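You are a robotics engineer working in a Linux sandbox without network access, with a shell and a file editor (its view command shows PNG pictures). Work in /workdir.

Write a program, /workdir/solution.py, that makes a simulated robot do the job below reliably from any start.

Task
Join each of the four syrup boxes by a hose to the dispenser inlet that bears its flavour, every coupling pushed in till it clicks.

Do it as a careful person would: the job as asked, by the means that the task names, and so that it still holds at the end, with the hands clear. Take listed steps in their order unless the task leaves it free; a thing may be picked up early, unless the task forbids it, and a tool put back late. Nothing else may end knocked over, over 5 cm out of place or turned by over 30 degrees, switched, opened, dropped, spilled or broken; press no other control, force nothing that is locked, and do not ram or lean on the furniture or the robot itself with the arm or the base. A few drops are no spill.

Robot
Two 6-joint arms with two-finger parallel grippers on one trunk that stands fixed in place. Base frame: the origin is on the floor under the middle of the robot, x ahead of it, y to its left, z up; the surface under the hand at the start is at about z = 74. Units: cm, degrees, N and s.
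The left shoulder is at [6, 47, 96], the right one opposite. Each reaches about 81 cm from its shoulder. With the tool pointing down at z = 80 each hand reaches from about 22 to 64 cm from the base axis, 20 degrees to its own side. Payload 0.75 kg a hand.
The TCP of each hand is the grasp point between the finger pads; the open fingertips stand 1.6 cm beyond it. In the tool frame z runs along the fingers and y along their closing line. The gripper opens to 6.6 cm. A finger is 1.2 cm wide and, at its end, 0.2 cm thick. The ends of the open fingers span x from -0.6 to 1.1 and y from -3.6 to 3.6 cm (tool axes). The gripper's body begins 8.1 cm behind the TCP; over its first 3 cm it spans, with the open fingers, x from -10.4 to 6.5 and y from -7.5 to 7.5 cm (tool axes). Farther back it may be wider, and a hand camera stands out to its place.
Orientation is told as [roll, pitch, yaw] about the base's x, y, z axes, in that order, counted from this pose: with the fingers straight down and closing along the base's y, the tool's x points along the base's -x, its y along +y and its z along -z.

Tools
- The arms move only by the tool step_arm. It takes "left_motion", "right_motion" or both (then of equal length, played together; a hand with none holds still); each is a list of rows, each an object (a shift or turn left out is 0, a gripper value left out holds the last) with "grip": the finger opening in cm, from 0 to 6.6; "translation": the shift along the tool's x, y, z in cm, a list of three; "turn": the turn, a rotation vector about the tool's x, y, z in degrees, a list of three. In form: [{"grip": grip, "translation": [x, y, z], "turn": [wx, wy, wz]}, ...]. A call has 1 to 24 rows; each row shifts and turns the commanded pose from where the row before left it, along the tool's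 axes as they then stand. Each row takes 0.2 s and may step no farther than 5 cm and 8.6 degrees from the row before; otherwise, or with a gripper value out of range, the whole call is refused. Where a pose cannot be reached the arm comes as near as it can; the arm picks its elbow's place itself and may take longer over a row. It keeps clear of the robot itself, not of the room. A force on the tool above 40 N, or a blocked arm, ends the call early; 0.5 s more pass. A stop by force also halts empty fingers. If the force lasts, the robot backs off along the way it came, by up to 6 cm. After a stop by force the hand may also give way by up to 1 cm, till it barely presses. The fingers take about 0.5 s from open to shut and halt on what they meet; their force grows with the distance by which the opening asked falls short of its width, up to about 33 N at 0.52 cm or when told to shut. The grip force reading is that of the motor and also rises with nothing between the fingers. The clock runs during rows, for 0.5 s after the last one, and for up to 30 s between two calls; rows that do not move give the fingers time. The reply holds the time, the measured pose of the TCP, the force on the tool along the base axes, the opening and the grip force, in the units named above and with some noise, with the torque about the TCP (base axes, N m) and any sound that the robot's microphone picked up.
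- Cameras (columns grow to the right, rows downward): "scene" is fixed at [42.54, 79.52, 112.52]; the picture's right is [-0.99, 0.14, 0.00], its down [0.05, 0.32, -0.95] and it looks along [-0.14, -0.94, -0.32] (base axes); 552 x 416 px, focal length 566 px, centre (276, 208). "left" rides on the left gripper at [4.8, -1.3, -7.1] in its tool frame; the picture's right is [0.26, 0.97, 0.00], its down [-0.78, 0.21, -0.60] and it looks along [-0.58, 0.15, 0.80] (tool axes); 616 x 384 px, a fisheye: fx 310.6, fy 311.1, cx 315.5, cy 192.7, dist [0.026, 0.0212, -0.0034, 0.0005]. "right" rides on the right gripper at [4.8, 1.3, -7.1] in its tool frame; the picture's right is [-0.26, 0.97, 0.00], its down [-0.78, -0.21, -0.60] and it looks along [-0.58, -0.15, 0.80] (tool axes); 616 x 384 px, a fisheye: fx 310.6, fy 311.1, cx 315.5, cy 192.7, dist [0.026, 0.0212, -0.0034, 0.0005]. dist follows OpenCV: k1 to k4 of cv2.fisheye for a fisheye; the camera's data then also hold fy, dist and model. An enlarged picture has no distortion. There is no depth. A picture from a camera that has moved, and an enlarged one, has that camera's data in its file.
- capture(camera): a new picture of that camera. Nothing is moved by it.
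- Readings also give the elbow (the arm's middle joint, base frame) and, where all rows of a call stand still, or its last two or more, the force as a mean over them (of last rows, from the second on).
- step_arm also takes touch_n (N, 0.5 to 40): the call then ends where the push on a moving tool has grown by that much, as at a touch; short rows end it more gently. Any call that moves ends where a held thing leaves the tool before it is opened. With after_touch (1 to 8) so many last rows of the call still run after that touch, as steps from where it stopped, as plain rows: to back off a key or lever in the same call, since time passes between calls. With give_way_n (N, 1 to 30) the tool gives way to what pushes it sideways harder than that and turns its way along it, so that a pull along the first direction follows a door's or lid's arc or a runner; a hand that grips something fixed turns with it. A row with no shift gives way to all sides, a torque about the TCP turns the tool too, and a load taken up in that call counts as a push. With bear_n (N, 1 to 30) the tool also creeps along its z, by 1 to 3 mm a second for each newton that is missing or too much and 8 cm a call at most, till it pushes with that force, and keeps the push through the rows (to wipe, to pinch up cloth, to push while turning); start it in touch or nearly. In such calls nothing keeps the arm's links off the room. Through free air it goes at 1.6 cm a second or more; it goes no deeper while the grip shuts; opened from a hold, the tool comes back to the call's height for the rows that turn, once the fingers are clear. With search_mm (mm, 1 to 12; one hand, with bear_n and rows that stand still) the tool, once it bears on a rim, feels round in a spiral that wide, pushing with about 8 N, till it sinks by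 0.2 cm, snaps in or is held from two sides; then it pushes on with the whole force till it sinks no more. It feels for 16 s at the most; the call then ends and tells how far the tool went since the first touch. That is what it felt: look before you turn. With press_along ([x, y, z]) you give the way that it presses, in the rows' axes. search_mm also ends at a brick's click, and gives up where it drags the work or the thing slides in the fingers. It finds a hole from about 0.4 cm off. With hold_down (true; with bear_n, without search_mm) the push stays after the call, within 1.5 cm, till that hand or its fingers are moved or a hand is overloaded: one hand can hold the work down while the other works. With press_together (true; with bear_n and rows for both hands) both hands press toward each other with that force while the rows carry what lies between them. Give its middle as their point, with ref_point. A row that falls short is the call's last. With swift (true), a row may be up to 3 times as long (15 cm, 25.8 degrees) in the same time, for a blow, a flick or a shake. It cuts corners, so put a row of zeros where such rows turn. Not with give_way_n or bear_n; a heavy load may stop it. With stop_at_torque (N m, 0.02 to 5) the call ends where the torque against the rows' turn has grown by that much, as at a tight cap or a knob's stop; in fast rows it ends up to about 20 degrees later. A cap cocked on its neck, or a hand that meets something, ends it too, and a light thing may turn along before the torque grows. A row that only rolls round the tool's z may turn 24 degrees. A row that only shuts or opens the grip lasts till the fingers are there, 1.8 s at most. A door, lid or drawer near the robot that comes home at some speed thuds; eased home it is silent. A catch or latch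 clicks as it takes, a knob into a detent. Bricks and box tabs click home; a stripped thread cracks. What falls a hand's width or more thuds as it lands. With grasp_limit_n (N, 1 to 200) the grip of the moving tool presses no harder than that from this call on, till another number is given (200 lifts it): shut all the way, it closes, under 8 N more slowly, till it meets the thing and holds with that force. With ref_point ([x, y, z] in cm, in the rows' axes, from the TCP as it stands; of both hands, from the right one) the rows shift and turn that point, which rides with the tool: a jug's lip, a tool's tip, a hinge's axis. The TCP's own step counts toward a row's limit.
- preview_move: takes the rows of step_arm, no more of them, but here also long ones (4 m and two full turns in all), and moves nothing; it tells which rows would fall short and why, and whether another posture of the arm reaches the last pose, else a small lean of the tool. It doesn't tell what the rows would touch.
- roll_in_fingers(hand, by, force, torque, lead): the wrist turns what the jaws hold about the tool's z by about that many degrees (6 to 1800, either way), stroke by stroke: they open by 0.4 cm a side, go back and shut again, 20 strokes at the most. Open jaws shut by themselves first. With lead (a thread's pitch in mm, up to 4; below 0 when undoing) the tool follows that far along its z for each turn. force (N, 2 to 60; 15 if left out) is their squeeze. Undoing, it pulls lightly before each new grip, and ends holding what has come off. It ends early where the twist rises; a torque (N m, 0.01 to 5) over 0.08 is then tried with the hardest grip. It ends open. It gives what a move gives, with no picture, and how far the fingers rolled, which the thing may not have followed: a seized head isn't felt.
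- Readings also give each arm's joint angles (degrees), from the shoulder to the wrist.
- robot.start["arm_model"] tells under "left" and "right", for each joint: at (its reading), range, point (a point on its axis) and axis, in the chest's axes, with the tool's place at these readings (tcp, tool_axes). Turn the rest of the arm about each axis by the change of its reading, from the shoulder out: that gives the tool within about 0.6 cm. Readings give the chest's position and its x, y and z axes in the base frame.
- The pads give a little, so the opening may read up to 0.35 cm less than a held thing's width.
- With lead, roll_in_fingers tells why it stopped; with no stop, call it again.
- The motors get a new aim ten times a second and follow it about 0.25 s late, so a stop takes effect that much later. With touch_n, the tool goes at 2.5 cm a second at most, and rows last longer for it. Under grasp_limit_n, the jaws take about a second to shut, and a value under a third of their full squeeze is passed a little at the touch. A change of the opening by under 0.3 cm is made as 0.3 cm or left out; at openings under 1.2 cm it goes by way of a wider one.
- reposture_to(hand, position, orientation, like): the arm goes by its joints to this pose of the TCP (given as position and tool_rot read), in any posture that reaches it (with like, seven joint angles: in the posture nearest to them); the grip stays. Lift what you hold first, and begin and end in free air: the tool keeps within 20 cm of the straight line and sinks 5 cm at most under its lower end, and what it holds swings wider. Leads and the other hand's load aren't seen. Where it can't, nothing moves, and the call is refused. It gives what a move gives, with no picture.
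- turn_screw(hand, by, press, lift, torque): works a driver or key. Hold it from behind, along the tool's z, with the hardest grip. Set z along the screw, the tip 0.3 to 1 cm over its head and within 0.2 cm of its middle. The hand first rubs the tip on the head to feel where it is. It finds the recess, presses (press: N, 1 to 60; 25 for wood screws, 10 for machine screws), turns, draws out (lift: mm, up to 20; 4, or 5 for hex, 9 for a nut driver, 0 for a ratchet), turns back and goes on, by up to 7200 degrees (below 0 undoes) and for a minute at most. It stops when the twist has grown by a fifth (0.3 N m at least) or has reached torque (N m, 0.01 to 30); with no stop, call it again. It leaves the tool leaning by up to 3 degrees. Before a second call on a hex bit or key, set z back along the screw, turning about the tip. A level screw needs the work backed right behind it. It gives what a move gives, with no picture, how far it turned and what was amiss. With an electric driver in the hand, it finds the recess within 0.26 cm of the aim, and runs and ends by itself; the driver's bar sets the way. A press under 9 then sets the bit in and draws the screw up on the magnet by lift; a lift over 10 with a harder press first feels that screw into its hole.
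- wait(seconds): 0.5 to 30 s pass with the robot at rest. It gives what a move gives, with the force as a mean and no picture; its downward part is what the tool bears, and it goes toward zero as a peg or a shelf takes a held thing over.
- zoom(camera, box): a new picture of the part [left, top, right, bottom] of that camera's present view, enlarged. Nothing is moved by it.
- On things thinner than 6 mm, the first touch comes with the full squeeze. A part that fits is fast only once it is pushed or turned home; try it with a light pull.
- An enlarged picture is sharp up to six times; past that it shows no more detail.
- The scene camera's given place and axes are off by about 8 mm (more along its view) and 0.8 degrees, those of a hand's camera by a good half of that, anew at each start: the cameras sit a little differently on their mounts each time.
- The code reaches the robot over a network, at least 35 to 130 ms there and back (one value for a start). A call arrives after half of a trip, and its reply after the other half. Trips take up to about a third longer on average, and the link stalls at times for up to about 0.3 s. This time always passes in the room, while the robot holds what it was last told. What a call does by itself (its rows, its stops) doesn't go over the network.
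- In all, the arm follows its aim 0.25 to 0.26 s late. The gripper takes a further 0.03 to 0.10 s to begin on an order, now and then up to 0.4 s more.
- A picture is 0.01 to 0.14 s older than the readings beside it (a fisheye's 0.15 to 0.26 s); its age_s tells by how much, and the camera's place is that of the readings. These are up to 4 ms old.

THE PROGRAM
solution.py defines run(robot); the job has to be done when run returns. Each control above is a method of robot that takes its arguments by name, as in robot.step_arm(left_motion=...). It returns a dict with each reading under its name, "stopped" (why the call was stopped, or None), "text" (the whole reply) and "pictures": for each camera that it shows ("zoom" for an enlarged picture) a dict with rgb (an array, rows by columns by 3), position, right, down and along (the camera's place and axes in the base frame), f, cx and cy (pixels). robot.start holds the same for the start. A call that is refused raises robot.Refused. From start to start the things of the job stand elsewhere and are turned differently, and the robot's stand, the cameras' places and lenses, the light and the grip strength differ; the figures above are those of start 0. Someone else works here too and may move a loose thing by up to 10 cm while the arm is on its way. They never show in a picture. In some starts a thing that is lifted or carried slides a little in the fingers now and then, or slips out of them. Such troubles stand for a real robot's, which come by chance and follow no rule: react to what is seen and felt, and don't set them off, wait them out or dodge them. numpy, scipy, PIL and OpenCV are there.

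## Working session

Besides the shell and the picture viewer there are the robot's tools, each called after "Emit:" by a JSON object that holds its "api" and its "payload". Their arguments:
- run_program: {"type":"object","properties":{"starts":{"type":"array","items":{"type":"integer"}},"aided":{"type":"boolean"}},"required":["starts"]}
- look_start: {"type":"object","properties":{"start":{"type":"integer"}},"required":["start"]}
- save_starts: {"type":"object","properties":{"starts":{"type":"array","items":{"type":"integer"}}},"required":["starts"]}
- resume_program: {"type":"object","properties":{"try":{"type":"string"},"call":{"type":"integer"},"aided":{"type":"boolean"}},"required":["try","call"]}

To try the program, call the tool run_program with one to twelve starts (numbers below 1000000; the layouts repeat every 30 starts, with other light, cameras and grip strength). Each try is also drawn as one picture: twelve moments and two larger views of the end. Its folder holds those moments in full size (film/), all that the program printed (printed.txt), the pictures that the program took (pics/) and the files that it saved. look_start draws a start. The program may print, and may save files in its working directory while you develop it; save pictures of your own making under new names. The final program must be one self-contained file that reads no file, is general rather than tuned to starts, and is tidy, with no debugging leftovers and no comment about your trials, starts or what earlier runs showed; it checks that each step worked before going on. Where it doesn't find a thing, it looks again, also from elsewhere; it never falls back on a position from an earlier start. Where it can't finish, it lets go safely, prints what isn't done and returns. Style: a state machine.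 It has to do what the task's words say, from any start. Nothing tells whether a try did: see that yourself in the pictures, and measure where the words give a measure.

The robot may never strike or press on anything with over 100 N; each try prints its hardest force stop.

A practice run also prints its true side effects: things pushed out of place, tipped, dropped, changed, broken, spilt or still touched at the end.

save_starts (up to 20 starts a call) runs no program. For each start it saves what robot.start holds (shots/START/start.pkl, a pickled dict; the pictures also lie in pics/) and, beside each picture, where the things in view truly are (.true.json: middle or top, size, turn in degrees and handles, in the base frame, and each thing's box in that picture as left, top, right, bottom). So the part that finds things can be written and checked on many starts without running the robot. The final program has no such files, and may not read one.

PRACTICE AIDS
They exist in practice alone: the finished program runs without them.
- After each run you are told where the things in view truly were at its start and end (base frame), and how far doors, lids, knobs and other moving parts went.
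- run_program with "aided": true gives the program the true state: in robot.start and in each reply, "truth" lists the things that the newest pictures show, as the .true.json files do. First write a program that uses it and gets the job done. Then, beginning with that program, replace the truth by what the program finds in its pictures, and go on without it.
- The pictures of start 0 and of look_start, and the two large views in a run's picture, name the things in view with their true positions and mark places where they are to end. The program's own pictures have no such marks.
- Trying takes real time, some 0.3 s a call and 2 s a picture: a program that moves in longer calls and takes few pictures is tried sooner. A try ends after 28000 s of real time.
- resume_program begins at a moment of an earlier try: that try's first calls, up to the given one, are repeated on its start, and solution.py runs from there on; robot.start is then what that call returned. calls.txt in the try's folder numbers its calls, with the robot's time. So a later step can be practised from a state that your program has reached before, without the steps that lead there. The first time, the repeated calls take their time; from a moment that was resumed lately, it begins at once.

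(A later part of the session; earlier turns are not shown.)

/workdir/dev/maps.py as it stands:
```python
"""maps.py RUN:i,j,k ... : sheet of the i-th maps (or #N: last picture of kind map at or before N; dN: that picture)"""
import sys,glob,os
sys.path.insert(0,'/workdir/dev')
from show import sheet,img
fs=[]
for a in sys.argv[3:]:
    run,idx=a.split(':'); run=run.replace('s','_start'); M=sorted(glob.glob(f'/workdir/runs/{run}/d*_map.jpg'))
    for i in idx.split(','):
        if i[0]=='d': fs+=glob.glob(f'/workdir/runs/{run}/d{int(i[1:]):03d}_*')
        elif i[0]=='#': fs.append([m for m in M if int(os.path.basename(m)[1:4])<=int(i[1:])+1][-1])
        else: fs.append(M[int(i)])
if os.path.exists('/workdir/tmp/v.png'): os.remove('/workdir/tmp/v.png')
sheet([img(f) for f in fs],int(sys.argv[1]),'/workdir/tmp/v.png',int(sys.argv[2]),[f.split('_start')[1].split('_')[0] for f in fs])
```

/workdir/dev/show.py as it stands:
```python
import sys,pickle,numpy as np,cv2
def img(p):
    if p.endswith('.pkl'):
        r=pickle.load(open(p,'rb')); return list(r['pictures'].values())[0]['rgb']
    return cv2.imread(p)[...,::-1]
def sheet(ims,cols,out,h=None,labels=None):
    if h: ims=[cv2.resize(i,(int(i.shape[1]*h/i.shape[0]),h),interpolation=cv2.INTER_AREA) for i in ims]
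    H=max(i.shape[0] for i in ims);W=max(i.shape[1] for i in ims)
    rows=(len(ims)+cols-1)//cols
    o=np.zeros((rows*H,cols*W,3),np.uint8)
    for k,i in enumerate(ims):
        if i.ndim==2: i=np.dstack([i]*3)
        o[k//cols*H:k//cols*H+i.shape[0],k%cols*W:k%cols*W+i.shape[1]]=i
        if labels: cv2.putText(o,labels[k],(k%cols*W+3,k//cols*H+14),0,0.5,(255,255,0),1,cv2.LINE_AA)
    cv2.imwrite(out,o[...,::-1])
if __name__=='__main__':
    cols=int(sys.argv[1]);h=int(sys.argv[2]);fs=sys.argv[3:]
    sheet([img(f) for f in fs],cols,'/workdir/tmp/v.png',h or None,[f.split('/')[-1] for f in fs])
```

View /workdir/tmp/v.png

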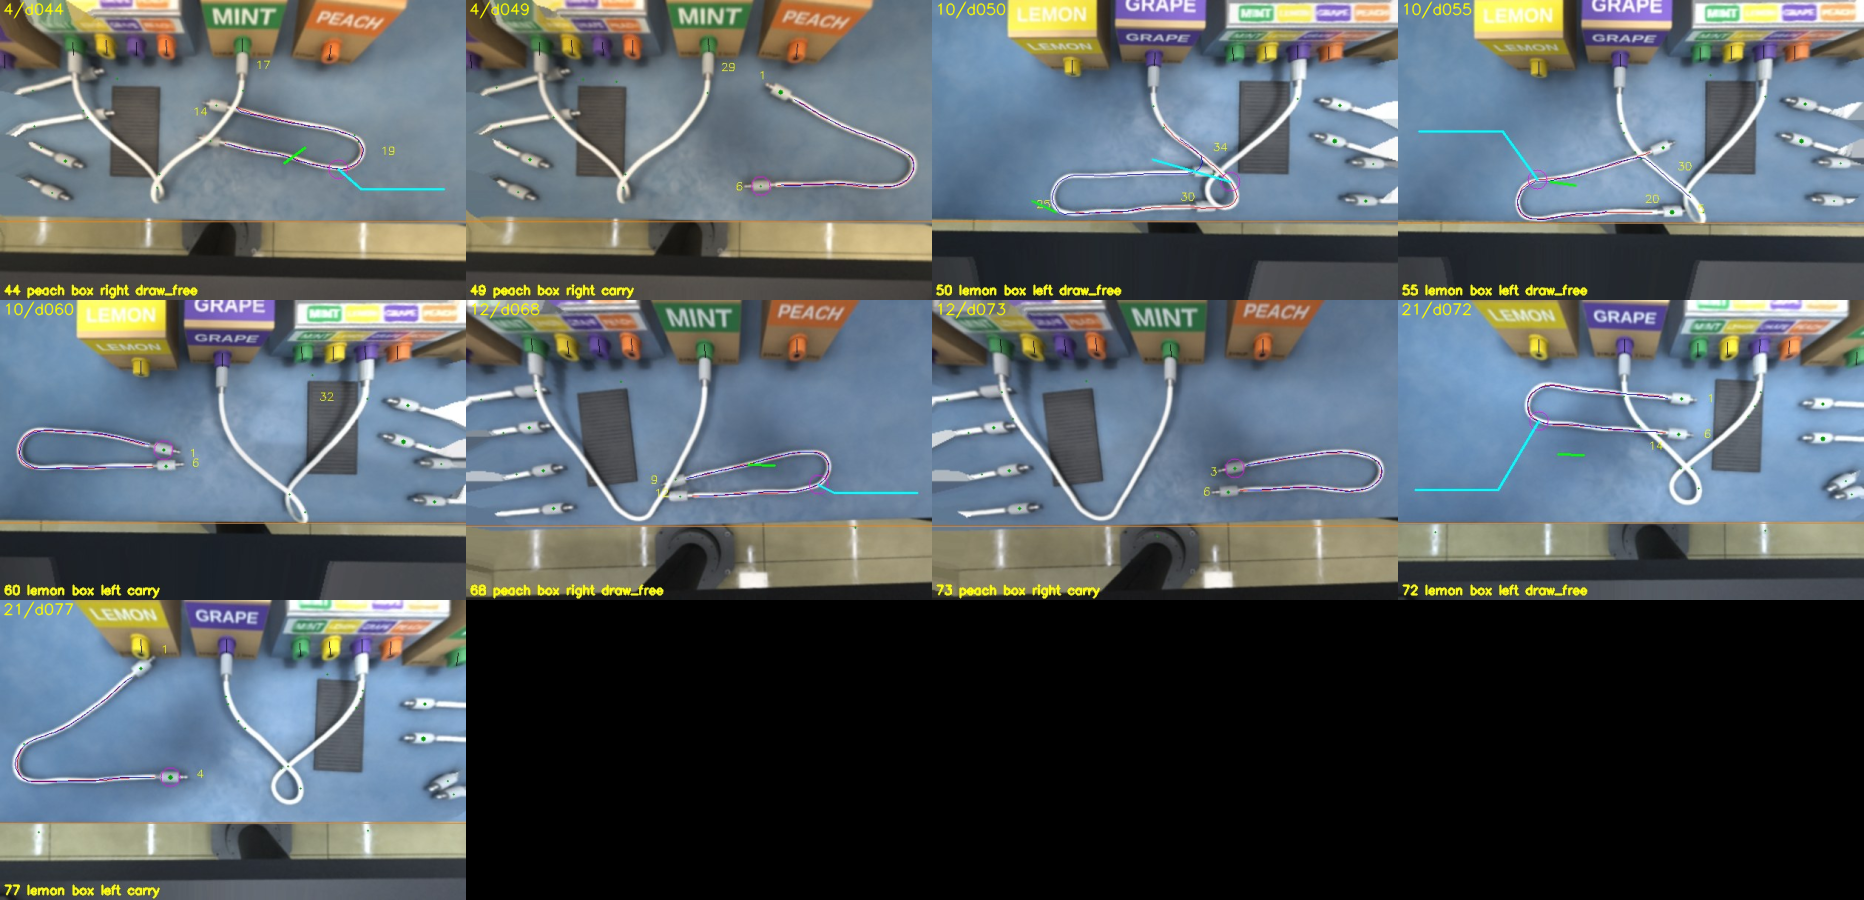

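```bash
cd /workdir; cat dev/hs.py; cat dev/ev.py
```

```text
"""A small hose model of my own, for comparing ways of moving the hoses. cm outside, SI inside."""
exec(open('/workdir/dev/off.py').read())
import mujoco
N = 18
PAR = dict(Lg=11., mc=20., twist=0.8, mu=0.9, muh=0.9, gap=6.4, damp=0.05)

def rest_shape(gap):
    """Nodes of the U: starts at the origin, runs along +x, turns left."""
    r = gap / 2; leg = (54 - np.pi * r) / 2; s = np.linspace(0, 54, N + 1); a = np.clip((s - leg) / r, 0, np.pi)
    P = np.c_[np.minimum(s, leg) + r * np.sin(a) - np.maximum(0, s - leg - np.pi * r), r * (1 - np.cos(a)), 0 * s]
    return P

def hose_xml(i, p):
    rho = 0.06; EI = (p['Lg'] / 100) ** 3 * rho * 9.81; P = rest_shape(p['gap']) / 100; L = 0.54 / N; k = EI / L
    def coupling(name, at, d):
        f = lambda s: ' '.join(f'{v:.5f}' for v in at + d * s / 100)
        m = p['mc'] / 100 * rho
        return (f'<geom type="capsule" size="0.0055" fromto="{f(0.3)} {f(1.2)}" mass="{0.05 * m}" class="h"/>'
                f'<geom type="cylinder" size="0.009" fromto="{f(1.0)} {f(4.2)}" mass="{0.8 * m}" class="h"/>'
                f'<geom type="capsule" size="0.0038" fromto="{f(4.2)} {f(5.35)}" mass="{0.15 * m}" class="h"/>'
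                f'<site name="{name}" pos="{f(5.7)}" xyaxes="{-d[0]} 0 0 0 {-d[0]} 0"/>')
    s = f'<body name="h{i}_0" pos="0 0 0"><freejoint/>'; ang = 0
    for j in range(N):
        d = P[j + 1] - P[j]; a = np.arctan2(d[1], d[0]); l = np.linalg.norm(d)
        if j:
            s += f'<body name="h{i}_{j}" pos="{prev:.5f} 0 0" euler="0 0 {a - ang}">'
            s += f'<joint type="ball" stiffness="{k}" damping="{k * p["damp"]}" armature="2e-6"/>'
        ang, prev = a, l
        s += f'<geom type="capsule" size="0.004" fromto="0 0 0 {l:.5f} 0 0" mass="{rho * L}" class="h"/>'
        if j == 0: s += coupling(f'c{i}0', np.zeros(3), -X)
        if j == N - 1: s += coupling(f'c{i}1', l * X, X) + f'<site name="e{i}" pos="{l} 0 0"/>'
    return s + '</body>' * N

def quat(R):
    x, y, z, w = Rotation.from_matrix(R).as_quat(); return np.array([w, x, y, z])

class World:
    DT = 0.004
    def __init__(self, sockets, count=2, par=None):
        p = self.par = {**PAR, **(par or {})}; self.sockets, self.count = sockets, count
        d = middle_of_inlets(sockets); self.xf, self.yd = d[:2]; self.edge = self.xf - 30
        g = f'<geom type="box" pos="{(self.edge + 35) / 100} {self.yd / 100} 0.72" size="0.35 0.62 0.02" friction="{p["mu"]}" priority="1"/>'
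        g += f'<geom type="box" pos="0.04 0 0.86" size="0.128 0.6 0.035"/><geom type="plane" size="2 2 1"/>'
        def block(l, a, b, w, top):
            c = l.at((a + b) / 2); return f'<geom type="box" pos="{c[0] / 100} {c[1] / 100} {(74 + top / 2) / 100}" size="{(b - a) / 200} {w / 100} {top / 200}" euler="0 0 {np.arctan2(l.axis[1], l.axis[0])}"/>'
        for (fl, kind), l in sockets.items():
            g += f'<geom type="cylinder" size="0.0125" fromto="{" ".join(str(v / 100) for v in np.r_[l.at(0.05), l.at(2.2)])}" contype="2" conaffinity="2"/>'
            if kind == 'box': g += block(l, 2.2, 23, 5.5, 11.5)
        g += block(Line(d, X), 2.2, 23, 11.5, 8.5) + block(Line(d, X), 7, 23, 11.5, 30)
        names = [f'{i}{e}' for i in range(count) for e in (0, 1)]
        xml = f'''<mujoco><compiler angle="radian"/><option timestep="{self.DT}" integrator="implicitfast" cone="elliptic" impratio="10" tolerance="1e-6" iterations="20"/>
        <default><geom solref="0.008 1" friction="0.6"/><default class="h"><geom friction="{p['muh']}" contype="3" conaffinity="3"/></default></default>
        <worldbody>{g}{''.join(hose_xml(i, p) for i in range(count))}{''.join(f'<body name="m{n}" mocap="true"><site name="m{n}"/></body>' for n in names)}<body name="mh" mocap="true"/></worldbody>
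        <equality>{''.join(f'<weld site1="m{n}" site2="c{n}" active="false" solref="0.008 1" solimp="0.99 0.999 0.001" torquescale="0.1"/>' for n in names)}<weld body1="mh" body2="h0_1" relpose="0 0 0 1 0 0 0" active="false" solref="0.008 1" solimp="0.99 0.999 0.001" torquescale="0.1"/></equality></mujoco>'''
        self.m = mujoco.MjModel.from_xml_string(xml); self.d = mujoco.MjData(self.m)
        self.bodies = [[self.m.body(f'h{i}_{j}').id for j in range(N)] for i in range(count)]
        self.plugged, self.film, self.pull = {}, None, 0

    def place(self, i, a, b, bend, tip=(0, 0), lift=0):
        """Lays hose i at rest with its couplings' middles near a and b and its bend toward `bend`."""
        a, b = np.array(a[:2]), np.array(b[:2]); mid = (a + b) / 2; u = unit(np.r_[np.array(bend[:2]) - mid, 0])
        R = axes_along(u).T @ turn(np.radians(tip[0]) * X); centre = np.r_[mid, 74.95 + lift] + 2.85 * u
        R = R @ turn(np.radians(tip[1]) * Y)
        adr = self.m.jnt_qposadr[self.m.body(f'h{i}_0').jntadr[0]]
        self.d.qpos[adr:adr + 7] = np.r_[(centre - R @ [0, self.par['gap'] / 2, 0]) / 100, quat(R)]
        mujoco.mj_forward(self.m, self.d)

    def run(self, t):
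        mujoco.mj_step(self.m, self.d, max(1, int(t / self.DT)))

    def settle(self):
        for _ in range(100):
            mujoco.mj_step(self.m, self.d); self.d.qvel *= 0.3
        self.run(0.6)

    def nodes(self, i):
        return np.vstack([self.d.xpos[self.bodies[i]], self.d.site(f'e{i}').xpos]) * 100

    def frame(self, i, e):
        s = self.d.site(f'c{i}{e}'); return Pose(s.xpos * 100, s.xmat.reshape(3, 3).copy())

    def coupling(self, i, e):
        f = self.frame(i, e); return Line(f.position, f.axes[:, 0])

    def set(self, i, e, f):
        self.d.mocap_pos[2 * i + e] = f.position / 100; self.d.mocap_quat[2 * i + e] = quat(f.axes)

    def grab(self, i, e, grasp):
        """Takes a coupling; it turns level in the fingers."""
        f = self.frame(i, e); c = self.coupling(i, e); level = unit(c.axis * LEVEL)
        self.set(i, e, f); self.d.eq_active[2 * i + e] = 1; self.key = i, e
        line = Line(c.at(3.3) - 3.3 * level, level); self.hand = grasp.pose(line); self.held = line.to_tool(self.hand)
        self.rel = Pose(self.hand.to_tool(f.position), self.hand.axes.T @ f.axes)
        self.rel2 = Pose(self.held.origin, self.hand.axes.T @ turn_between(c.axis, level) @ f.axes)
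        return self.hand

    def grab_hose(self, i, j, hand):
        b = self.bodies[i][j]; f = Pose(self.d.xpos[b] * 100, self.d.xmat[b].reshape(3, 3).copy())
        self.key = self.count, 0; self.set(*self.key, f); self.m.eq_obj2id[2 * self.count] = b; self.d.eq_active[2 * self.count] = 1
        self.hand, self.rel, self.rel2 = hand, Pose(hand.to_tool(f.position), hand.axes.T @ f.axes), None

    def follow(self, poses, step=4.5):
        for goal in poses:
            a = self.hand; shift, spin = goal.position - a.position, turn_vector(a.axes.T @ goal.axes)
            t = 0.2 * (int(max(np.linalg.norm(shift) / step, np.linalg.norm(spin) / np.radians(1.8 * step))) + 1); n = int(t / 0.02)
            spins = turn(spin * (np.arange(1, n + 1) / n)[:, None])
            for k in range(n):
                h = Pose(a.position + shift * (k + 1) / n, a.axes @ spins[k])
                if self.rel2 is not None and k == min(5, n - 1): self.rel, self.rel2 = self.rel2, None
                self.set(*self.key, Pose(h.to_base(self.rel.position), h.axes @ self.rel.axes)); self.run(0.02)
            self.hand = goal
            ne = self.d.ne
            if ne: self.pull = max(self.pull, np.linalg.norm(self.d.efc_force[:ne].reshape(-1, 6)[:, :3], axis=1).max())

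    def plug(self, key, roll=0):
        s = self.sockets[key]
        self.follow([plugging_pose(self.held, s, 4.5, roll)], 3); self.run(0.3)
        self.follow([plugging_pose(self.held, s, 0.1, roll)], 2); self.run(0.5); self.plugged[key] = self.key

    def release(self):
        i, e = self.key; self.d.eq_active[2 * i + e] = 0; self.run(1.5)

    def draw(self, text='', side=0, k=3.2):
        lo, hi = (-62, 62) if not side else sorted((-22 * side, 62 * side))
        im = np.full((int(48 * k), int((hi - lo) * k), 3), (70, 100, 140), 'u1')
        px = lambda p: np.round(np.stack([(self.yd + hi - np.asarray(p)[..., 1]) * k, (self.xf + 8 - np.asarray(p)[..., 0]) * k], -1) * 8).astype('i4')
        im[int(38 * k):] = (120, 110, 80)
        for (fl, kind), l in self.sockets.items():
            cv2.line(im, px(l.origin), px(l.at(2.2)), (0, 0, 0), int(2.5 * k), 8, 3)
            cv2.line(im, px(l.at(5)), px(l.at(20)), (200, 160, 100), int(6 * k), 8, 3)
        segs = []
        for i in range(self.count):
            P = self.nodes(i); P = np.array([np.interp(np.arange(0, N + .01, .25), np.arange(N + 1), c) for c in P.T]).T
            col = [(255, 255, 255), (255, 220, 60), (120, 255, 255), (255, 160, 255)][i]
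            segs += [(a[2] + b[2], a, b, col, 0.7) for a, b in zip(P, P[1:])]
            for e in (0, 1):
                c = self.coupling(i, e); segs += [(2 * c.at(3)[2], c.at(2.3), c.at(3.9), col, 1.7), (2 * c.at(3)[2], c.at(0.3), c.at(5.7), col, 0.7)]
        for z, a, b, col, w in sorted(segs, key=lambda s: s[0]):
            f = 0.45 if z < 140 else np.clip(0.7 + (z - 148.8) / 6, 0.7, 1)
            cv2.line(im, px(a), px(b), tuple(int(c * f) for c in col), max(1, int(w * k)), cv2.LINE_AA, 3)
        cv2.putText(im, text, (3, im.shape[0] - 5), 0, 0.42, (255, 255, 0), 1)
        return im

def layout(start):
    """The sockets and the hoses (two couplings' middles and the bend) of a saved start."""
    T = {}
    for f in glob.glob(f'/workdir/shots/{start}/pics/*.true.json') + glob.glob(f'/workdir/runs/0*_start{start}/none'):
        for t in json.load(open(f))['things']: T[(t['name'], round(t['centre'][0]), round(t['centre'][1]))] = t
    things = list(T.values()); S = truth_marks([t for t in things if 'hose' not in t['name']])[1]
    if ('mint', 'inlet') not in S:
        yd = 5 * round([t for t in things if 'mat' in t['name']][0]['centre'][1] / 5); xf = 5 * round((max(l.origin[0] for l in S.values()) - 0.3) / 5) + 1.3
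        for n, dy in zip(('mint', 'lemon', 'grape', 'peach'), (7.5, 2.5, -2.5, -7.5)): S[n, 'inlet'] = Line(np.array([xf, yd + dy, 78.2]), X)
    xf, yd, _ = middle_of_inlets(S)
    for n, dy in zip(('lemon', 'grape', 'mint', 'peach'), (34, 20, -20, -34)): S.setdefault((n, 'box'), Line(np.array([xf - 1, yd + dy, 78.2]), X))
    H = {1: [], -1: []}
    for t in things:
        if t['name'] == 'syrup hose':
            K = np.array(t['corners']); K = K[np.argsort(abs(K[:, 1] - yd))]; u = unit((K[2] + K[3] - K[0] - K[1]) * LEVEL)
            H[int(np.sign(t['centre'][1] - yd))].append((K[0] - 2.85 * u, K[1] - 2.85 * u, (K[2] + K[3]) / 2))
    for side in H: H[side].sort(key=lambda h: h[0][0] + h[1][0])
    return S, H

def fake_survey(w):
    plugged = {k: plugged_in(w.sockets[k]) for k in w.plugged}
    return types.SimpleNamespace(sockets=w.sockets, plugged=plugged, obstacles=Obstacles(w.sockets, plugged), edge=w.edge, dispenser=np.array([w.xf, w.yd, 78.2]))

def do_lift(w):
    l = w.hand.shifted(2 * UP); w.follow([l, l.shifted(2 * w.held.to_base(w.hand).axis + UP), backed_off(l, 5).raised_to(CARRY_HEIGHT)], 2.5); w.run(0.4)

def do_carry(w, arm, key, roll=None):
    s = w.sockets[key]
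    if roll is None: roll = (plugging_roll(arm, fake_survey(w), key, s, w.held, 0) or (0, 0))[1]
    axes = plugging_pose(w.held, s, 0, roll).axes
    for sight in ((-4.5, -7, 20), (-4.5, 7, 20), (-10, -9, 24), (-2, 9, 24)):
        pose = Pose(s.origin - axes @ (arm.camera + np.multiply(sight, [1, -arm.side, 1])), axes).raised_to(CARRY_HEIGHT)
        if arm.reaches(pose): break
    w.follow(arm.route(w.hand, pose), 3.5); w.run(0.6)
    front = plugging_pose(w.held, s, 4.5, roll); w.follow(arm.route(w.hand, front.shifted(front.axes @ [0, -1.2 * arm.side, 0] + 0.7 * UP)), 3)
    w.plug(key, roll)
"""Plays strategies on my hose model."""
exec(open('/workdir/dev/hs.py').read())
from multiprocessing import Pool
from collections import Counter
note = lambda *a: None
LAY = {}
CROSS = {(1,-1),(3,1),(3,-1),(4,1),(6,-1),(9,-1),(10,-1),(12,-1),(13,-1),(14,1),(14,-1),(16,1),(16,-1),(19,1),(20,1),(21,-1),(22,-1),(23,-1),(27,1)}

def dense(P, k=4): return np.array([np.interp(np.arange(0, len(P) - .99, 1 / k), np.arange(len(P)), c) for c in P.T]).T

class TrueMap(HoseMap):
    def __init__(self, w):
        self.low, self.height = np.array([w.xf - 42, w.yd - 62]), 74.7; im = np.zeros((620, 270), 'u1')
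        px = lambda p: np.round((np.asarray(p)[..., :2] - self.low) / self.CELL * 8 - 4).astype('i4')
        for i in range(w.count):
            cv2.polylines(im, [px(w.nodes(i))], False, 255, 4, 8, 3)
            for e in (0, 1):
                c = w.coupling(i, e); cv2.line(im, px(c.at(0.3)), px(c.at(5.7)), 255, 4, 8, 3)
                l = axes_along(unit(c.axis * LEVEL + 1e-6))[1] * 0.8
                cv2.fillConvexPoly(im, px(np.array([c.at(1.5) + l, c.at(4.7) + l, c.at(4.7) - l, c.at(1.5) - l])), 255, 8, 3)
        self.white = cv2.GaussianBlur(im.astype('f4') / 255, (0, 0), 0.7)
        self.room = self.CELL * ndimage.distance_transform_edt(self.white < 0.6).astype('f4')

def true_survey(w, side):
    s = Survey.__new__(Survey); s.__dict__.update(fake_survey(w).__dict__); s.side = side; s.map = TrueMap(w); return s

def state(w, i, e):
    c = w.coupling(i, e); m = c.at(3.1)
    if m[2] < 73.5 or m[0] < w.edge: return 'fell'
    if m[2] > 77.2 or abs(c.axis[2]) > 0.33: return 'tilted'
    body = c.at(np.arange(1.5, 4.8, 0.5)[:, None])
    for j in range(w.count):
        P = dense(w.nodes(j), 6)
        if j == i: P = P[12:] if e == 0 else P[:-12]
        P = np.vstack([P] + [w.coupling(j, f).at(np.arange(0, 5.7, .5)[:, None]) for f in (0, 1) if (j, f) != (i, e)])
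        P = P[P[:, 2] > m[2] + 0.4]
        if len(P) and cdist(P[:, :2], body[:, :2]).min() < 0.9: return 'covered'
    return 'open'

def level(c): return lying(c.at(3.1), unit(c.axis * LEVEL + 1e-9))

class Play:
    def __init__(self, st, side, seed, both=False):
        if st not in LAY: LAY[st] = layout(st), arms_of(st), {}
        (S, H), self.arms, self.ways = LAY[st]; rng = self.rng = np.random.default_rng([st, side + 1, seed]); self.side, self.name = side, f'{st}{"L" if side > 0 else "R"}{seed}'
        self.w = w = World(S, 2, dict(Lg=rng.uniform(13, 19), mc=rng.uniform(15, 40), mu=rng.uniform(0.4, 0.95), muh=rng.uniform(0.6, 1.0)))
        for i, (a, b, bend) in enumerate(H[side]):
            j = rng.normal(0, 0.5, 3) * (seed > 0)
            w.place(i, a + j, b + j, bend + rng.normal(0, 1, 3) * (seed > 0), (rng.uniform(-3, 3), 0), lift=0.2)
        w.settle(); self.events, self.ims, self.arm = [], [], self.arms[side]
        self.outer, self.inner = ('lemon', 'grape') if side > 0 else ('peach', 'mint')
        self.snap('start')
    def snap(self, text): self.ims.append(self.w.draw(f'{self.name} {text}', self.side))
    def end(self, i, front): return int((self.w.coupling(i, 1).origin[0] > self.w.coupling(i, 0).origin[0]) == front)
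    def handed(self, i):
        """The end from which the hose curves toward the inlets."""
        d = np.diff(self.w.nodes(i) * LEVEL, axis=0); return int(self.side * np.cross(d[:-1], d[1:])[:, 2].sum() < 0)
    def plugging(self, key):
        if key not in self.ways:
            s = fake_survey(self.w); r = {(a.side, t): plugging_roll(a, s, key, s.sockets[key], nominal_hold(t), 1) for a in self.arms.values() for t in (25, 35)}
            self.ways[key] = {k: v for k, v in r.items() if v}
        return self.ways[key]
    def plan(self, i, e, key):
        """The best (cost, arm, grasp, direct) or None."""
        s = true_survey(self.w, self.side); c = level(self.w.coupling(i, e)); W = self.plugging(key) if key else {}; least = min([v[0] for v in W.values()] + [99]); plans = []
        for cost, arm, G, direct in [(v[0] - least, self.arms[a], [g for g in PLUGGING_GRASPS if g.tilt == t], True) for (a, t), v in W.items()] + [(8, a, SHIFTING_GRASPS, False) for a in self.arms.values()]:
            if plans and cost > min(p[0] for p in plans): continue
            if np.linalg.norm(c.origin - arm.shoulder) > 80: continue
            f = best_grasp(arm, s, c, G, [])
            if f: plans.append((cost + f[0], arm, f[1], direct, f[1].clutter(s.map, c)))
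        self.survey = s
        return min(plans, key=lambda p: p[0], default=None)
    def take(self, i, e, key, tag):
        st = state(self.w, i, e)
        if st == 'fell': self.events.append(tag + ':fell'); self.snap(tag + ' fell'); raise Setback
        p = self.plan(i, e, key)
        bad = st if st != 'open' else 'nograsp' if p is None else 'crowded' if p[4] > 0.3 else None
        if bad: self.events.append(f'{tag}:{bad}'); self.snap(f'{tag} {bad}')
        if p is None: p = 0, self.arm, Grasp(), False, 0
        self.before = level(self.w.coupling(i, e)); self.w.grab(i, e, p[2]); do_lift(self.w); self.grasp, self.user = p[2], p[1]
        return p[3]
    def lay(self, place, g):
        goal = g.pose(place); above = goal.raised_to(91); w = self.w
        w.follow(self.user.route(w.hand, above) + [goal.shifted(3 * UP), goal.shifted(0.3 * UP)], 3); w.run(0.3); w.release()
    def move(self, i, e, key, tag, carry=None):
        w = self.w
        for n in range(1, 5):
            if self.take(i, e, key, tag + 's' * (n > 1)):
                (carry or self.carry)(key); self.snap(tag)
                if w.pull > 4: self.events.append(tag + ':pull'); w.pull = 0
                return
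            W = self.plugging(key); taker = self.arms[min(W, key=W.get)[0]]; anchor = next((self.survey.plugged[k] for k in w.plugged if k[0] == key[0]), None)
            self.events.append(f'shift{n}')
            self.lay(*resting_place(self.survey, self.user, self.grasp, taker, min(2 * n + 1, 8), self.before, anchor)); self.snap(tag + ' shifted')
        self.events.append(tag + ':stuck'); raise Setback
    def carry(self, key): do_carry(self.w, self.user, key)

def run_one(job):
    name, st, side, seed = job; p = Play(st, side, seed)
    try: globals()[name](p)
    except Setback as e:
        if e.args: p.events.append('x:' + e.args[0][:20])
    if 1: pickle.dump([cv2.imencode('.jpg', i)[1] for i in p.ims], open(f'/workdir/tmp/ev/{name}_{p.name}.pkl', 'wb'))
    return job, p.name, p.events

def evaluate(names, seeds=(0,), cases=None):
    os.makedirs('/workdir/tmp/ev', exist_ok=True)
    for name in names:
        t = time.time(); jobs = [(name, st, side, s) for st, side in cases or [(st, side) for st in range(30) for side in (1, -1)] for s in seeds]
        with Pool(2) as pool: R = pool.map(run_one, jobs, 2)
        for grp, sel in (('apart', False), ('crossed', True)):
            Q = [r for r in R if (r[0][1:3] in CROSS) == sel]; bad = [r for r in Q if any(':' in e for e in r[2])]
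            if Q: print(name, grp, f'{len(bad)}/{len(Q)} troubled', dict(sorted(Counter(e for r in Q for e in r[2]).items())), '\n     ', ' '.join(r[1] + '!' * any('fell' in e or 'stuck' in e or 'pull' in e for e in r[2]) for r in bad)[:420], flush=True)
        print(f'   {time.time() - t:.0f} s', flush=True)

def view(name, cases, cols=7):
    ims = []
    for c in cases:
        I = [cv2.imdecode(i, 1) for i in pickle.load(open(f'/workdir/tmp/ev/{name}_{c}.pkl', 'rb'))][:cols]; ims += I + [0 * I[0]] * (cols - len(I))
    sheet(ims, cols, '/workdir/tmp/v.png', 153)
```

```bash
cd /workdir; python3 dev/maps.py 4 300 039s16:0,1,2,3,4,5,6,10 039s21:0,1,2,3,6,7,8
```

```text
(no output)
```

View /workdir/tmp/v.png

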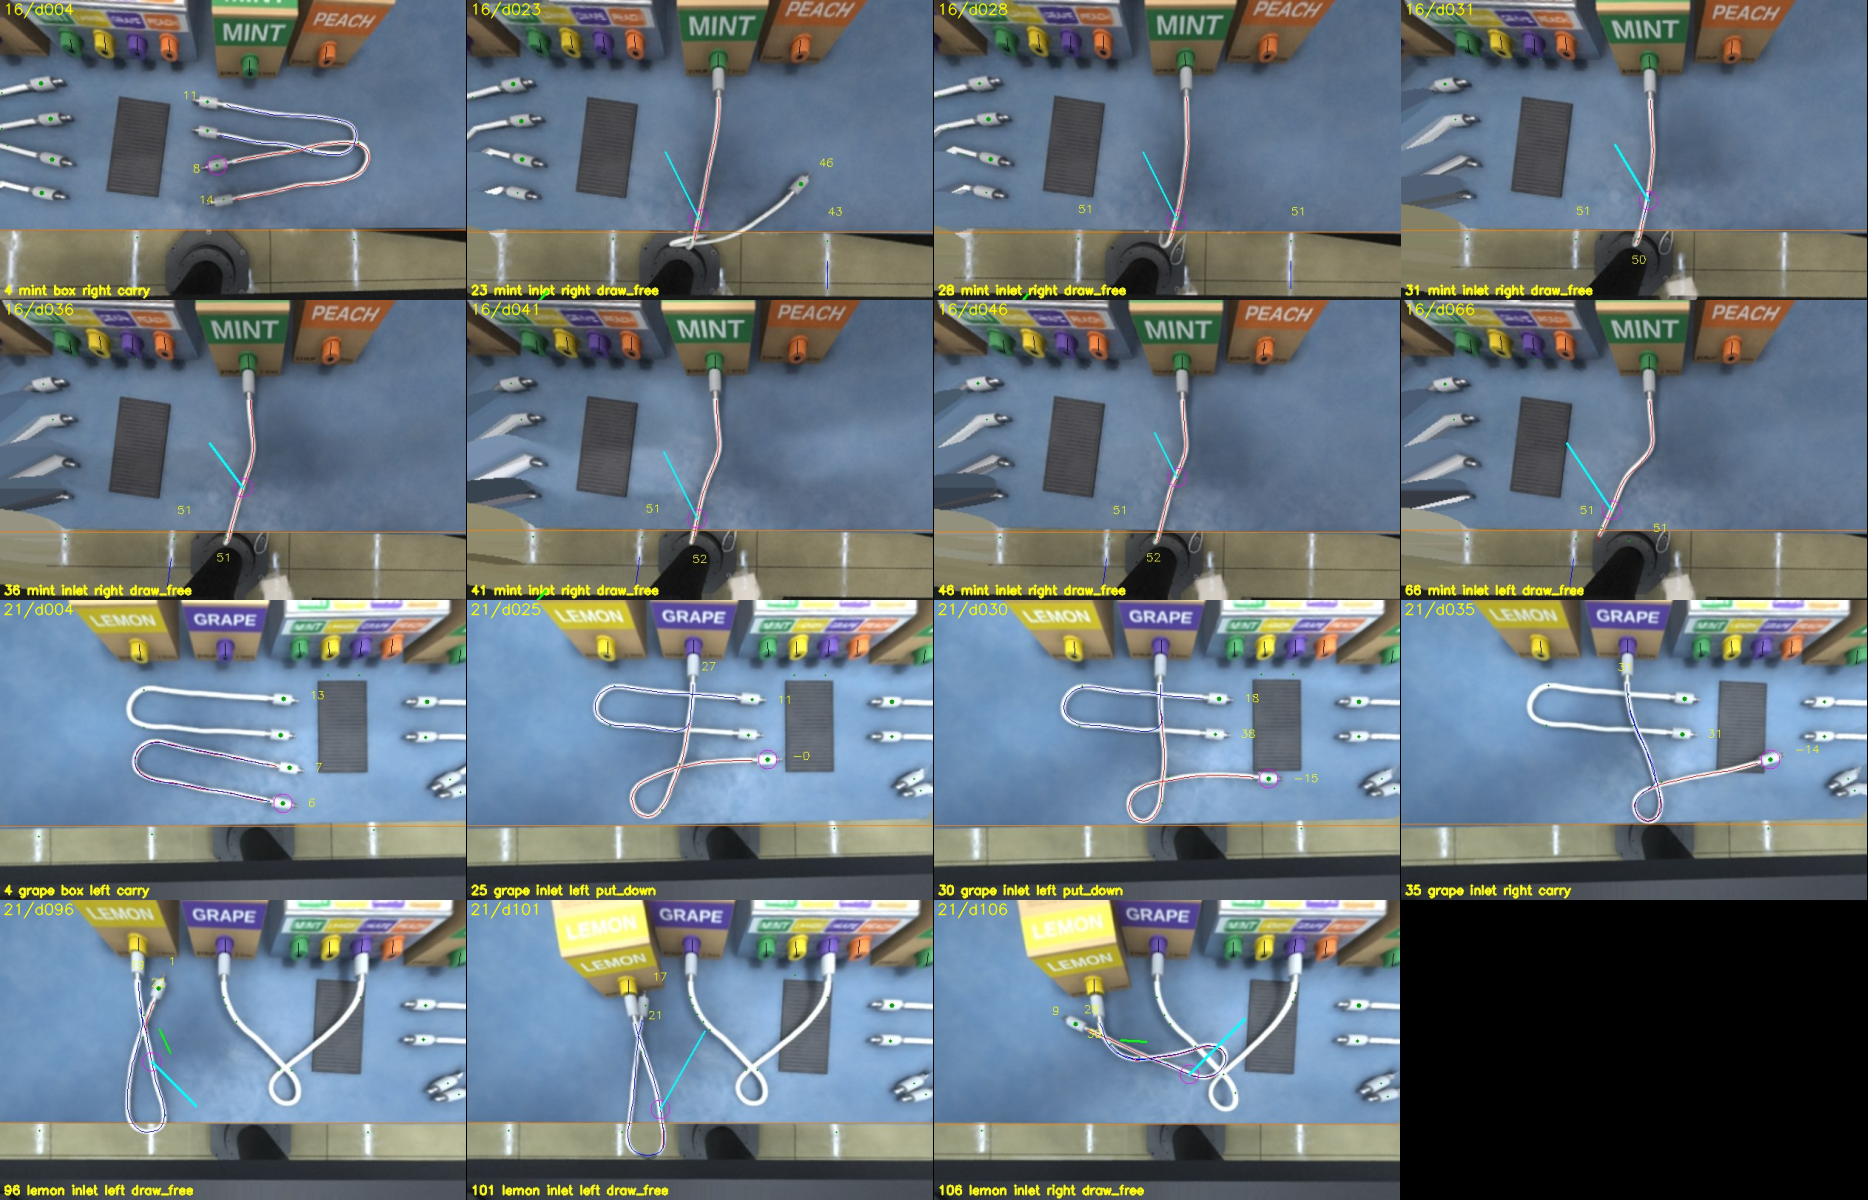

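```bash
cd /workdir; python3 dev/maps.py 4 270 039s10:0,1,2,#83,#88,#93,#98,#103,#205 039s4:1,#68,#118,#123,#165,#205 039s12:#96,#125,#150,#160,#174
```

```text
(no output)
```

View /workdir/tmp/v.png

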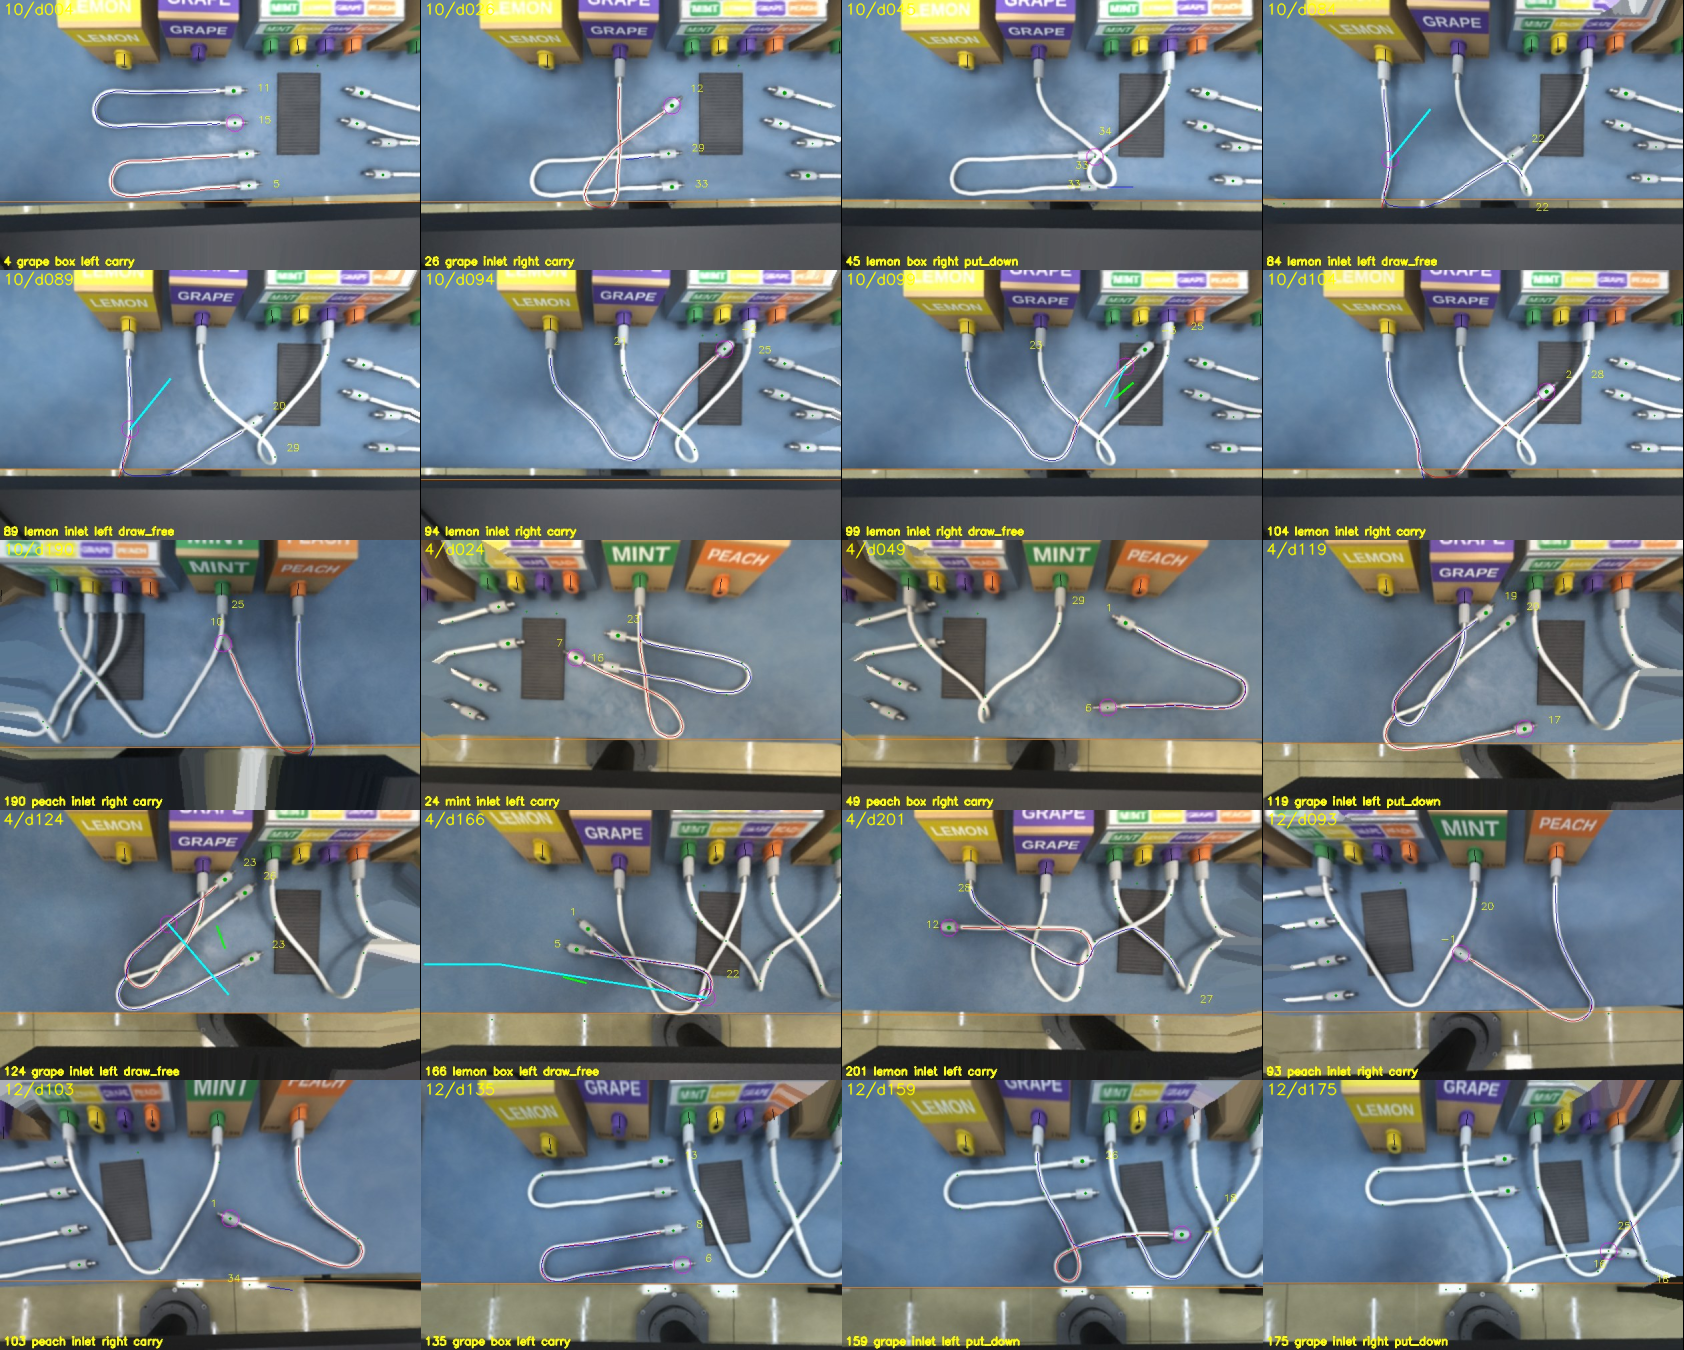

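```bash
cd /workdir; sed -n '220,256p' runs/039_start0/calls.txt | awk '{printf "%s:%s:%s ", $1,$2,$4}'; echo; grep -n -A14 "stretch.*#56" runs/039_start0/log.txt | cut -c1-150; grep -B9 -A1 "opening.*#169\|opening.*#174" runs/039_start4/log.txt | cut -c1-150;  grep -B9 -A1 "opening.*#164" runs/039_start10/log.txt | cut -c1-150; python3 dev/maps.py 6 240 039s4:d169,d174,d179 039s10:d164,#160 039s12:d217
```

```text
220:283.7:capture 221:285.5:step_arm 222:288.2:step_arm 223:288.3:capture 224:289.7:step_arm 225:289.7:capture 226:291.1:step_arm 227:291.2:capture 228:292.6:step_arm 229:292.6:capture 230:294.0:step_arm 231:294.1:capture 232:303.3:step_arm 233:303.3:capture 234:305.0:step_arm 235:305.1:capture 236:306.4:step_arm 237:306.4:capture 238:307.5:step_arm 239:308.4:step_arm 240:309.4:step_arm 241:310.4:step_arm 242:311.3:step_arm 243:312.3:step_arm 244:313.3:step_arm 245:314.2:step_arm 246:316.2:step_arm 247:321.6:step_arm 248:326.9:step_arm 249:328.1:step_arm 250:329.0:step_arm 251:331.2:step_arm 252:334.8:step_arm 253:334.8:capture 254:336.3:step_arm 255:336.4:capture 256:337.8:step_arm 
166:  stretch [-0.06  0.05  0.  ] 0.76 #56
167-   down [0.12 0.01 2.3 ] [ 0.3 -0.6  2.1] #57
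168-   down [0.04 0.15 1.8 ] [ 1.2 -1.8  3.1] #57
169-   down [-0.11  0.26  1.  ] [-0.8  1.6  1.6] #57
170-   down [-0.03  0.15  0.44] [-1.7  2.   1.8] #57
171-   down [-0.07  0.18  0.07] [-3.7  6.5  3.4] #57
172-   down [-0.06  0.16  0.  ] [-4.5  8.6  6.9] #57
173-   down [-0.02  0.12 -0.01] [-7.5 10.9 10.9] #57
174-  opening 0.68 #57
175-[316] draw_free #57
176-  pulled 0.69 [-0.25  0.27 -0.2 ] #57
177-[328] release #57
178-[331] look #57
179-  survey s058 #58
180-SETBACK look the sockets are not in sight #58
  above 0 0 [-0. -1.  0.] 0.77 #166
  stretch [0.87 0.68 0.  ] 0.65 #167
[827] pick #168
  stretch [0.18 0.21 0.  ] 0.64 #168
   down [-0.33  0.3   2.15] [-3.5  4.6  2.1] #169
   down [-0.02  0.09  1.63] [-3.6  5.   2.1] #169
   down [ 0.03 -0.03  1.09] [-3.5  5.5  2.3] #169
   down [ 0.08 -0.09  0.69] [-2.2  3.9  4.6] #169
   down [ 0.09 -0.1   0.61] [-3.7  4.5 15.4] #169
  opening 1.61 #169
SETBACK pick the fingers do not hold what they should #169
--
  above 0 0 [-0.6 -0.2  0. ] 0.85 #171
  stretch [-0.37  0.47  0.  ] 0.87 #172
[873] pick #173
  stretch [-0.06  0.1   0.  ] 0.87 #173
   down [-0.03 -0.01  2.38] [ 0.6 -0.5  2.5] #174
   down [-0.07 -0.    1.87] [ 1.8 -0.9  2. ] #174
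   down [-0.06 -0.04  1.31] [ 1.1 -0.9  3.2] #174
   down [-0.05 -0.07  0.84] [1.1 0.4 5. ] #174
   down [-0.01 -0.09  0.68] [-2.2  3.3 11.5] #174
  opening 1.68 #174
SETBACK pick the fingers do not hold what they should #174
  stretch [-0.02 -0.04  0.  ] 0.90 #163
   down [-0.34 -0.16  2.28] [-1.4 -0.7  1.9] #164
   down [-0.13 -0.12  1.6 ] [-3.4 -2.8  1.9] #164
   down [-0.02 -0.17  1.09] [-3.4 -3.   2.7] #164
   down [ 0.07 -0.1   0.55] [-4.3 -2.6  2.3] #164
   down [0.24 0.07 0.43] [-1.6 -0.9  1.9] #164
   down [-0.05  0.09  0.16] [-2.2 -1.2  1.6] #164
   down [ 0.05 -0.02 -0.01] [-0.6 -1.7  5.6] #164
   down [ 0.06  0.   -0.01] [-3.7 -3.1 10.8] #164
  opening 1.90 #164
SETBACK pick the fingers do not hold what they should #164
```

View /workdir/tmp/v.png

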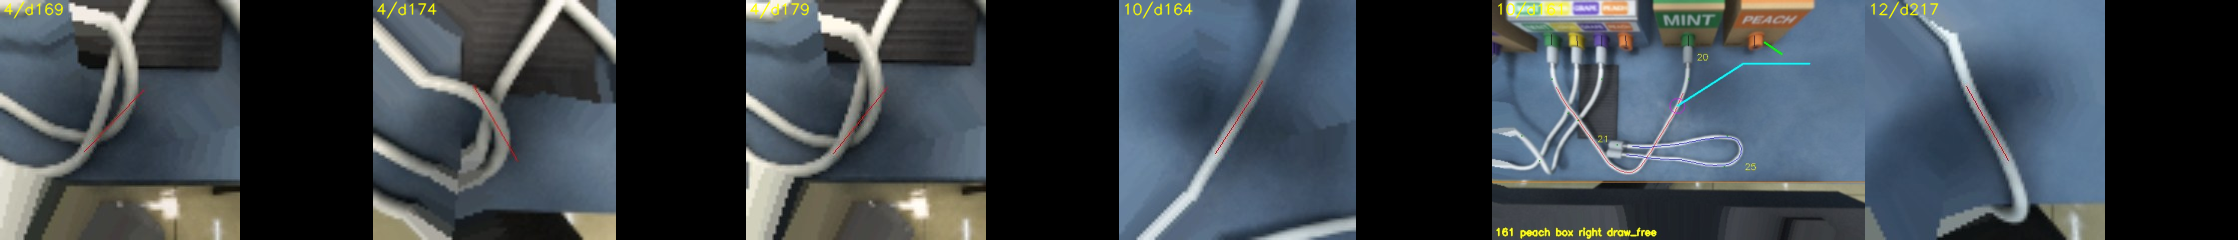

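```bash
cd /workdir; cat > solution.py <<'E'
import numpy as np
from scipy.spatial.transform import Rotation as Rot
def run(robot):
    def show(t,r): print(t,r['time'],r['left_position'],r['left_force'],r['left_opening'],r['left_grasp_force'],r['stopped'])
    r=robot.step_arm(left_motion=[{'translation':[0,0,-0.15]},{}]); show('up',r)
    r=robot.step_arm(left_motion=[{'grip':0}],grasp_limit_n=2); show('grip',r)
    R=Rot.from_euler('xyz',r['left_tool_rot'],degrees=True).as_matrix()@np.diag([-1.,1,-1])
    r=robot.step_arm(left_motion=[{'translation':[0,0,-2]}]*2+[{}]); show('lift',r)
    robot.capture(camera='left')
    for i in range(6):
        r=robot.step_arm(left_motion=[{'translation':list(np.array([0,1.8,0])@R)}]*3+[{}]); show('pull',r)
        if i in (1,3,5): robot.capture(camera='left')
    r=robot.step_arm(left_motion=[{'grip':4}],grasp_limit_n=200)
    r=robot.step_arm(left_motion=[{'translation':[0,0,-3]}]*4+[{}])
E
```

```text
(no output)
```

Emit:
{"api": "resume_program", "payload": {"try": "039_start0", "call": 245}}

```text
start 0: the program ran to its end; ended at 330 s after 15 calls; force stops 0; side effects: sl hose2 a on the floor; sl hose2 b on the floor; sl mat was pushed out of place; sl hose1 is still touched; picture: runs/041_start0/film.png
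truly, at the start (base frame, cm): syrup hose middle [36.1, 21.2, 74.5]; hose coupling middle [31.9, 5.6, 74.9], turned 175.0 degrees; hose coupling middle [38.3, 5.2, 74.9], turned 173.0 degrees; syrup hose middle [46.3, 24.6, 74.5]; hose coupling middle [43.7, 8.7, 74.9], turned -179.0 degrees; hose coupling middle [50.1, 8.9, 74.9], turned 179.0 degrees; syrup hose middle [41.1, -32.2, 74.5]; hose coupling middle [33.7, -17.9, 74.9], turned -165.0 degrees; hose coupling middle [39.8, -16.1, 74.9], turned -166.0 degrees; syrup hose middle [50.7, -34.6, 74.5]; hose coupling middle [45.0, -19.5, 74.9], turned -171.0 degrees; hose coupling middle [51.3, -18.4, 74.9], turned -173.0 degrees; drip mat middle [45.8, -4.6, 74.2], turned -91.0 degrees; mint syrup box middle [66.0, -24.5, 79.7], turned -89.0 degrees; grape syrup box middle [67.9, 15.0, 79.7], turned -90.0 degrees; peach syrup box middle [67.0, -40.4, 79.7], turned -98.0 degrees
truly, at the end (base frame, cm): syrup hose middle [38.5, 26.3, 84.1]; hose coupling middle [45.6, 8.5, 78.2], turned -130.0 degrees; hose coupling middle [51.2, 24.1, 78.2], turned -102.0 degrees; syrup hose middle [25.1, 50.9, 0.5]; hose coupling middle [30.5, 65.9, 0.9], turned 170.0 degrees; hose coupling middle [27.4, 66.4, 0.9], turned -20.0 degrees; syrup hose middle [41.1, -32.2, 74.5]; hose coupling middle [33.7, -17.9, 74.9], turned -165.0 degrees; hose coupling middle [39.8, -16.1, 74.9], turned -166.0 degrees; syrup hose middle [50.7, -34.6, 74.5]; hose coupling middle [45.0, -19.5, 74.9], turned -171.0 degrees; hose coupling middle [51.3, -18.4, 74.9], turned -173.0 degrees; drip mat middle [34.4, 2.8, 74.2], turned -71.0 degrees; lemon syrup box middle [67.0, 31.0, 79.7], turned -104.0 degrees; grape syrup box middle [63.6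, 19.9, 79.7], turned -108.0 degrees
up 315.2 [30.52, 6.5, 75.67] [-6.8, 10.3, 7.4] 2.92 0.0 None
grip 317.3 [30.75, 6.25, 75.63] [-1.5, 2.6, 1.0] 0.72 2.9 None
lift 318.5 [30.49, 6.69, 78.26] [-0.7, 0.2, -4.8] 0.72 3.1 None
pull 320.4 [30.84, 11.18, 79.17] [5.5, -7.7, -3.3] 0.65 22.2 None
pull 321.8 [31.83, 15.46, 80.24] [14.2, -16.5, -3.0] 0.68 23.4 None
pull 323.2 [31.8, 20.25, 80.47] [15.3, -18.9, -2.5] 0.68 23.5 None
pull 324.6 [31.5, 25.61, 80.02] [12.2, -16.5, -2.0] 0.68 23.8 None
pull 326.0 [31.94, 30.45, 80.26] [15.3, -19.6, -1.2] 0.69 23.9 None
pull 327.4 [32.33, 36.03, 80.14] [16.3, -20.4, -1.2] 0.7 23.8 None
```

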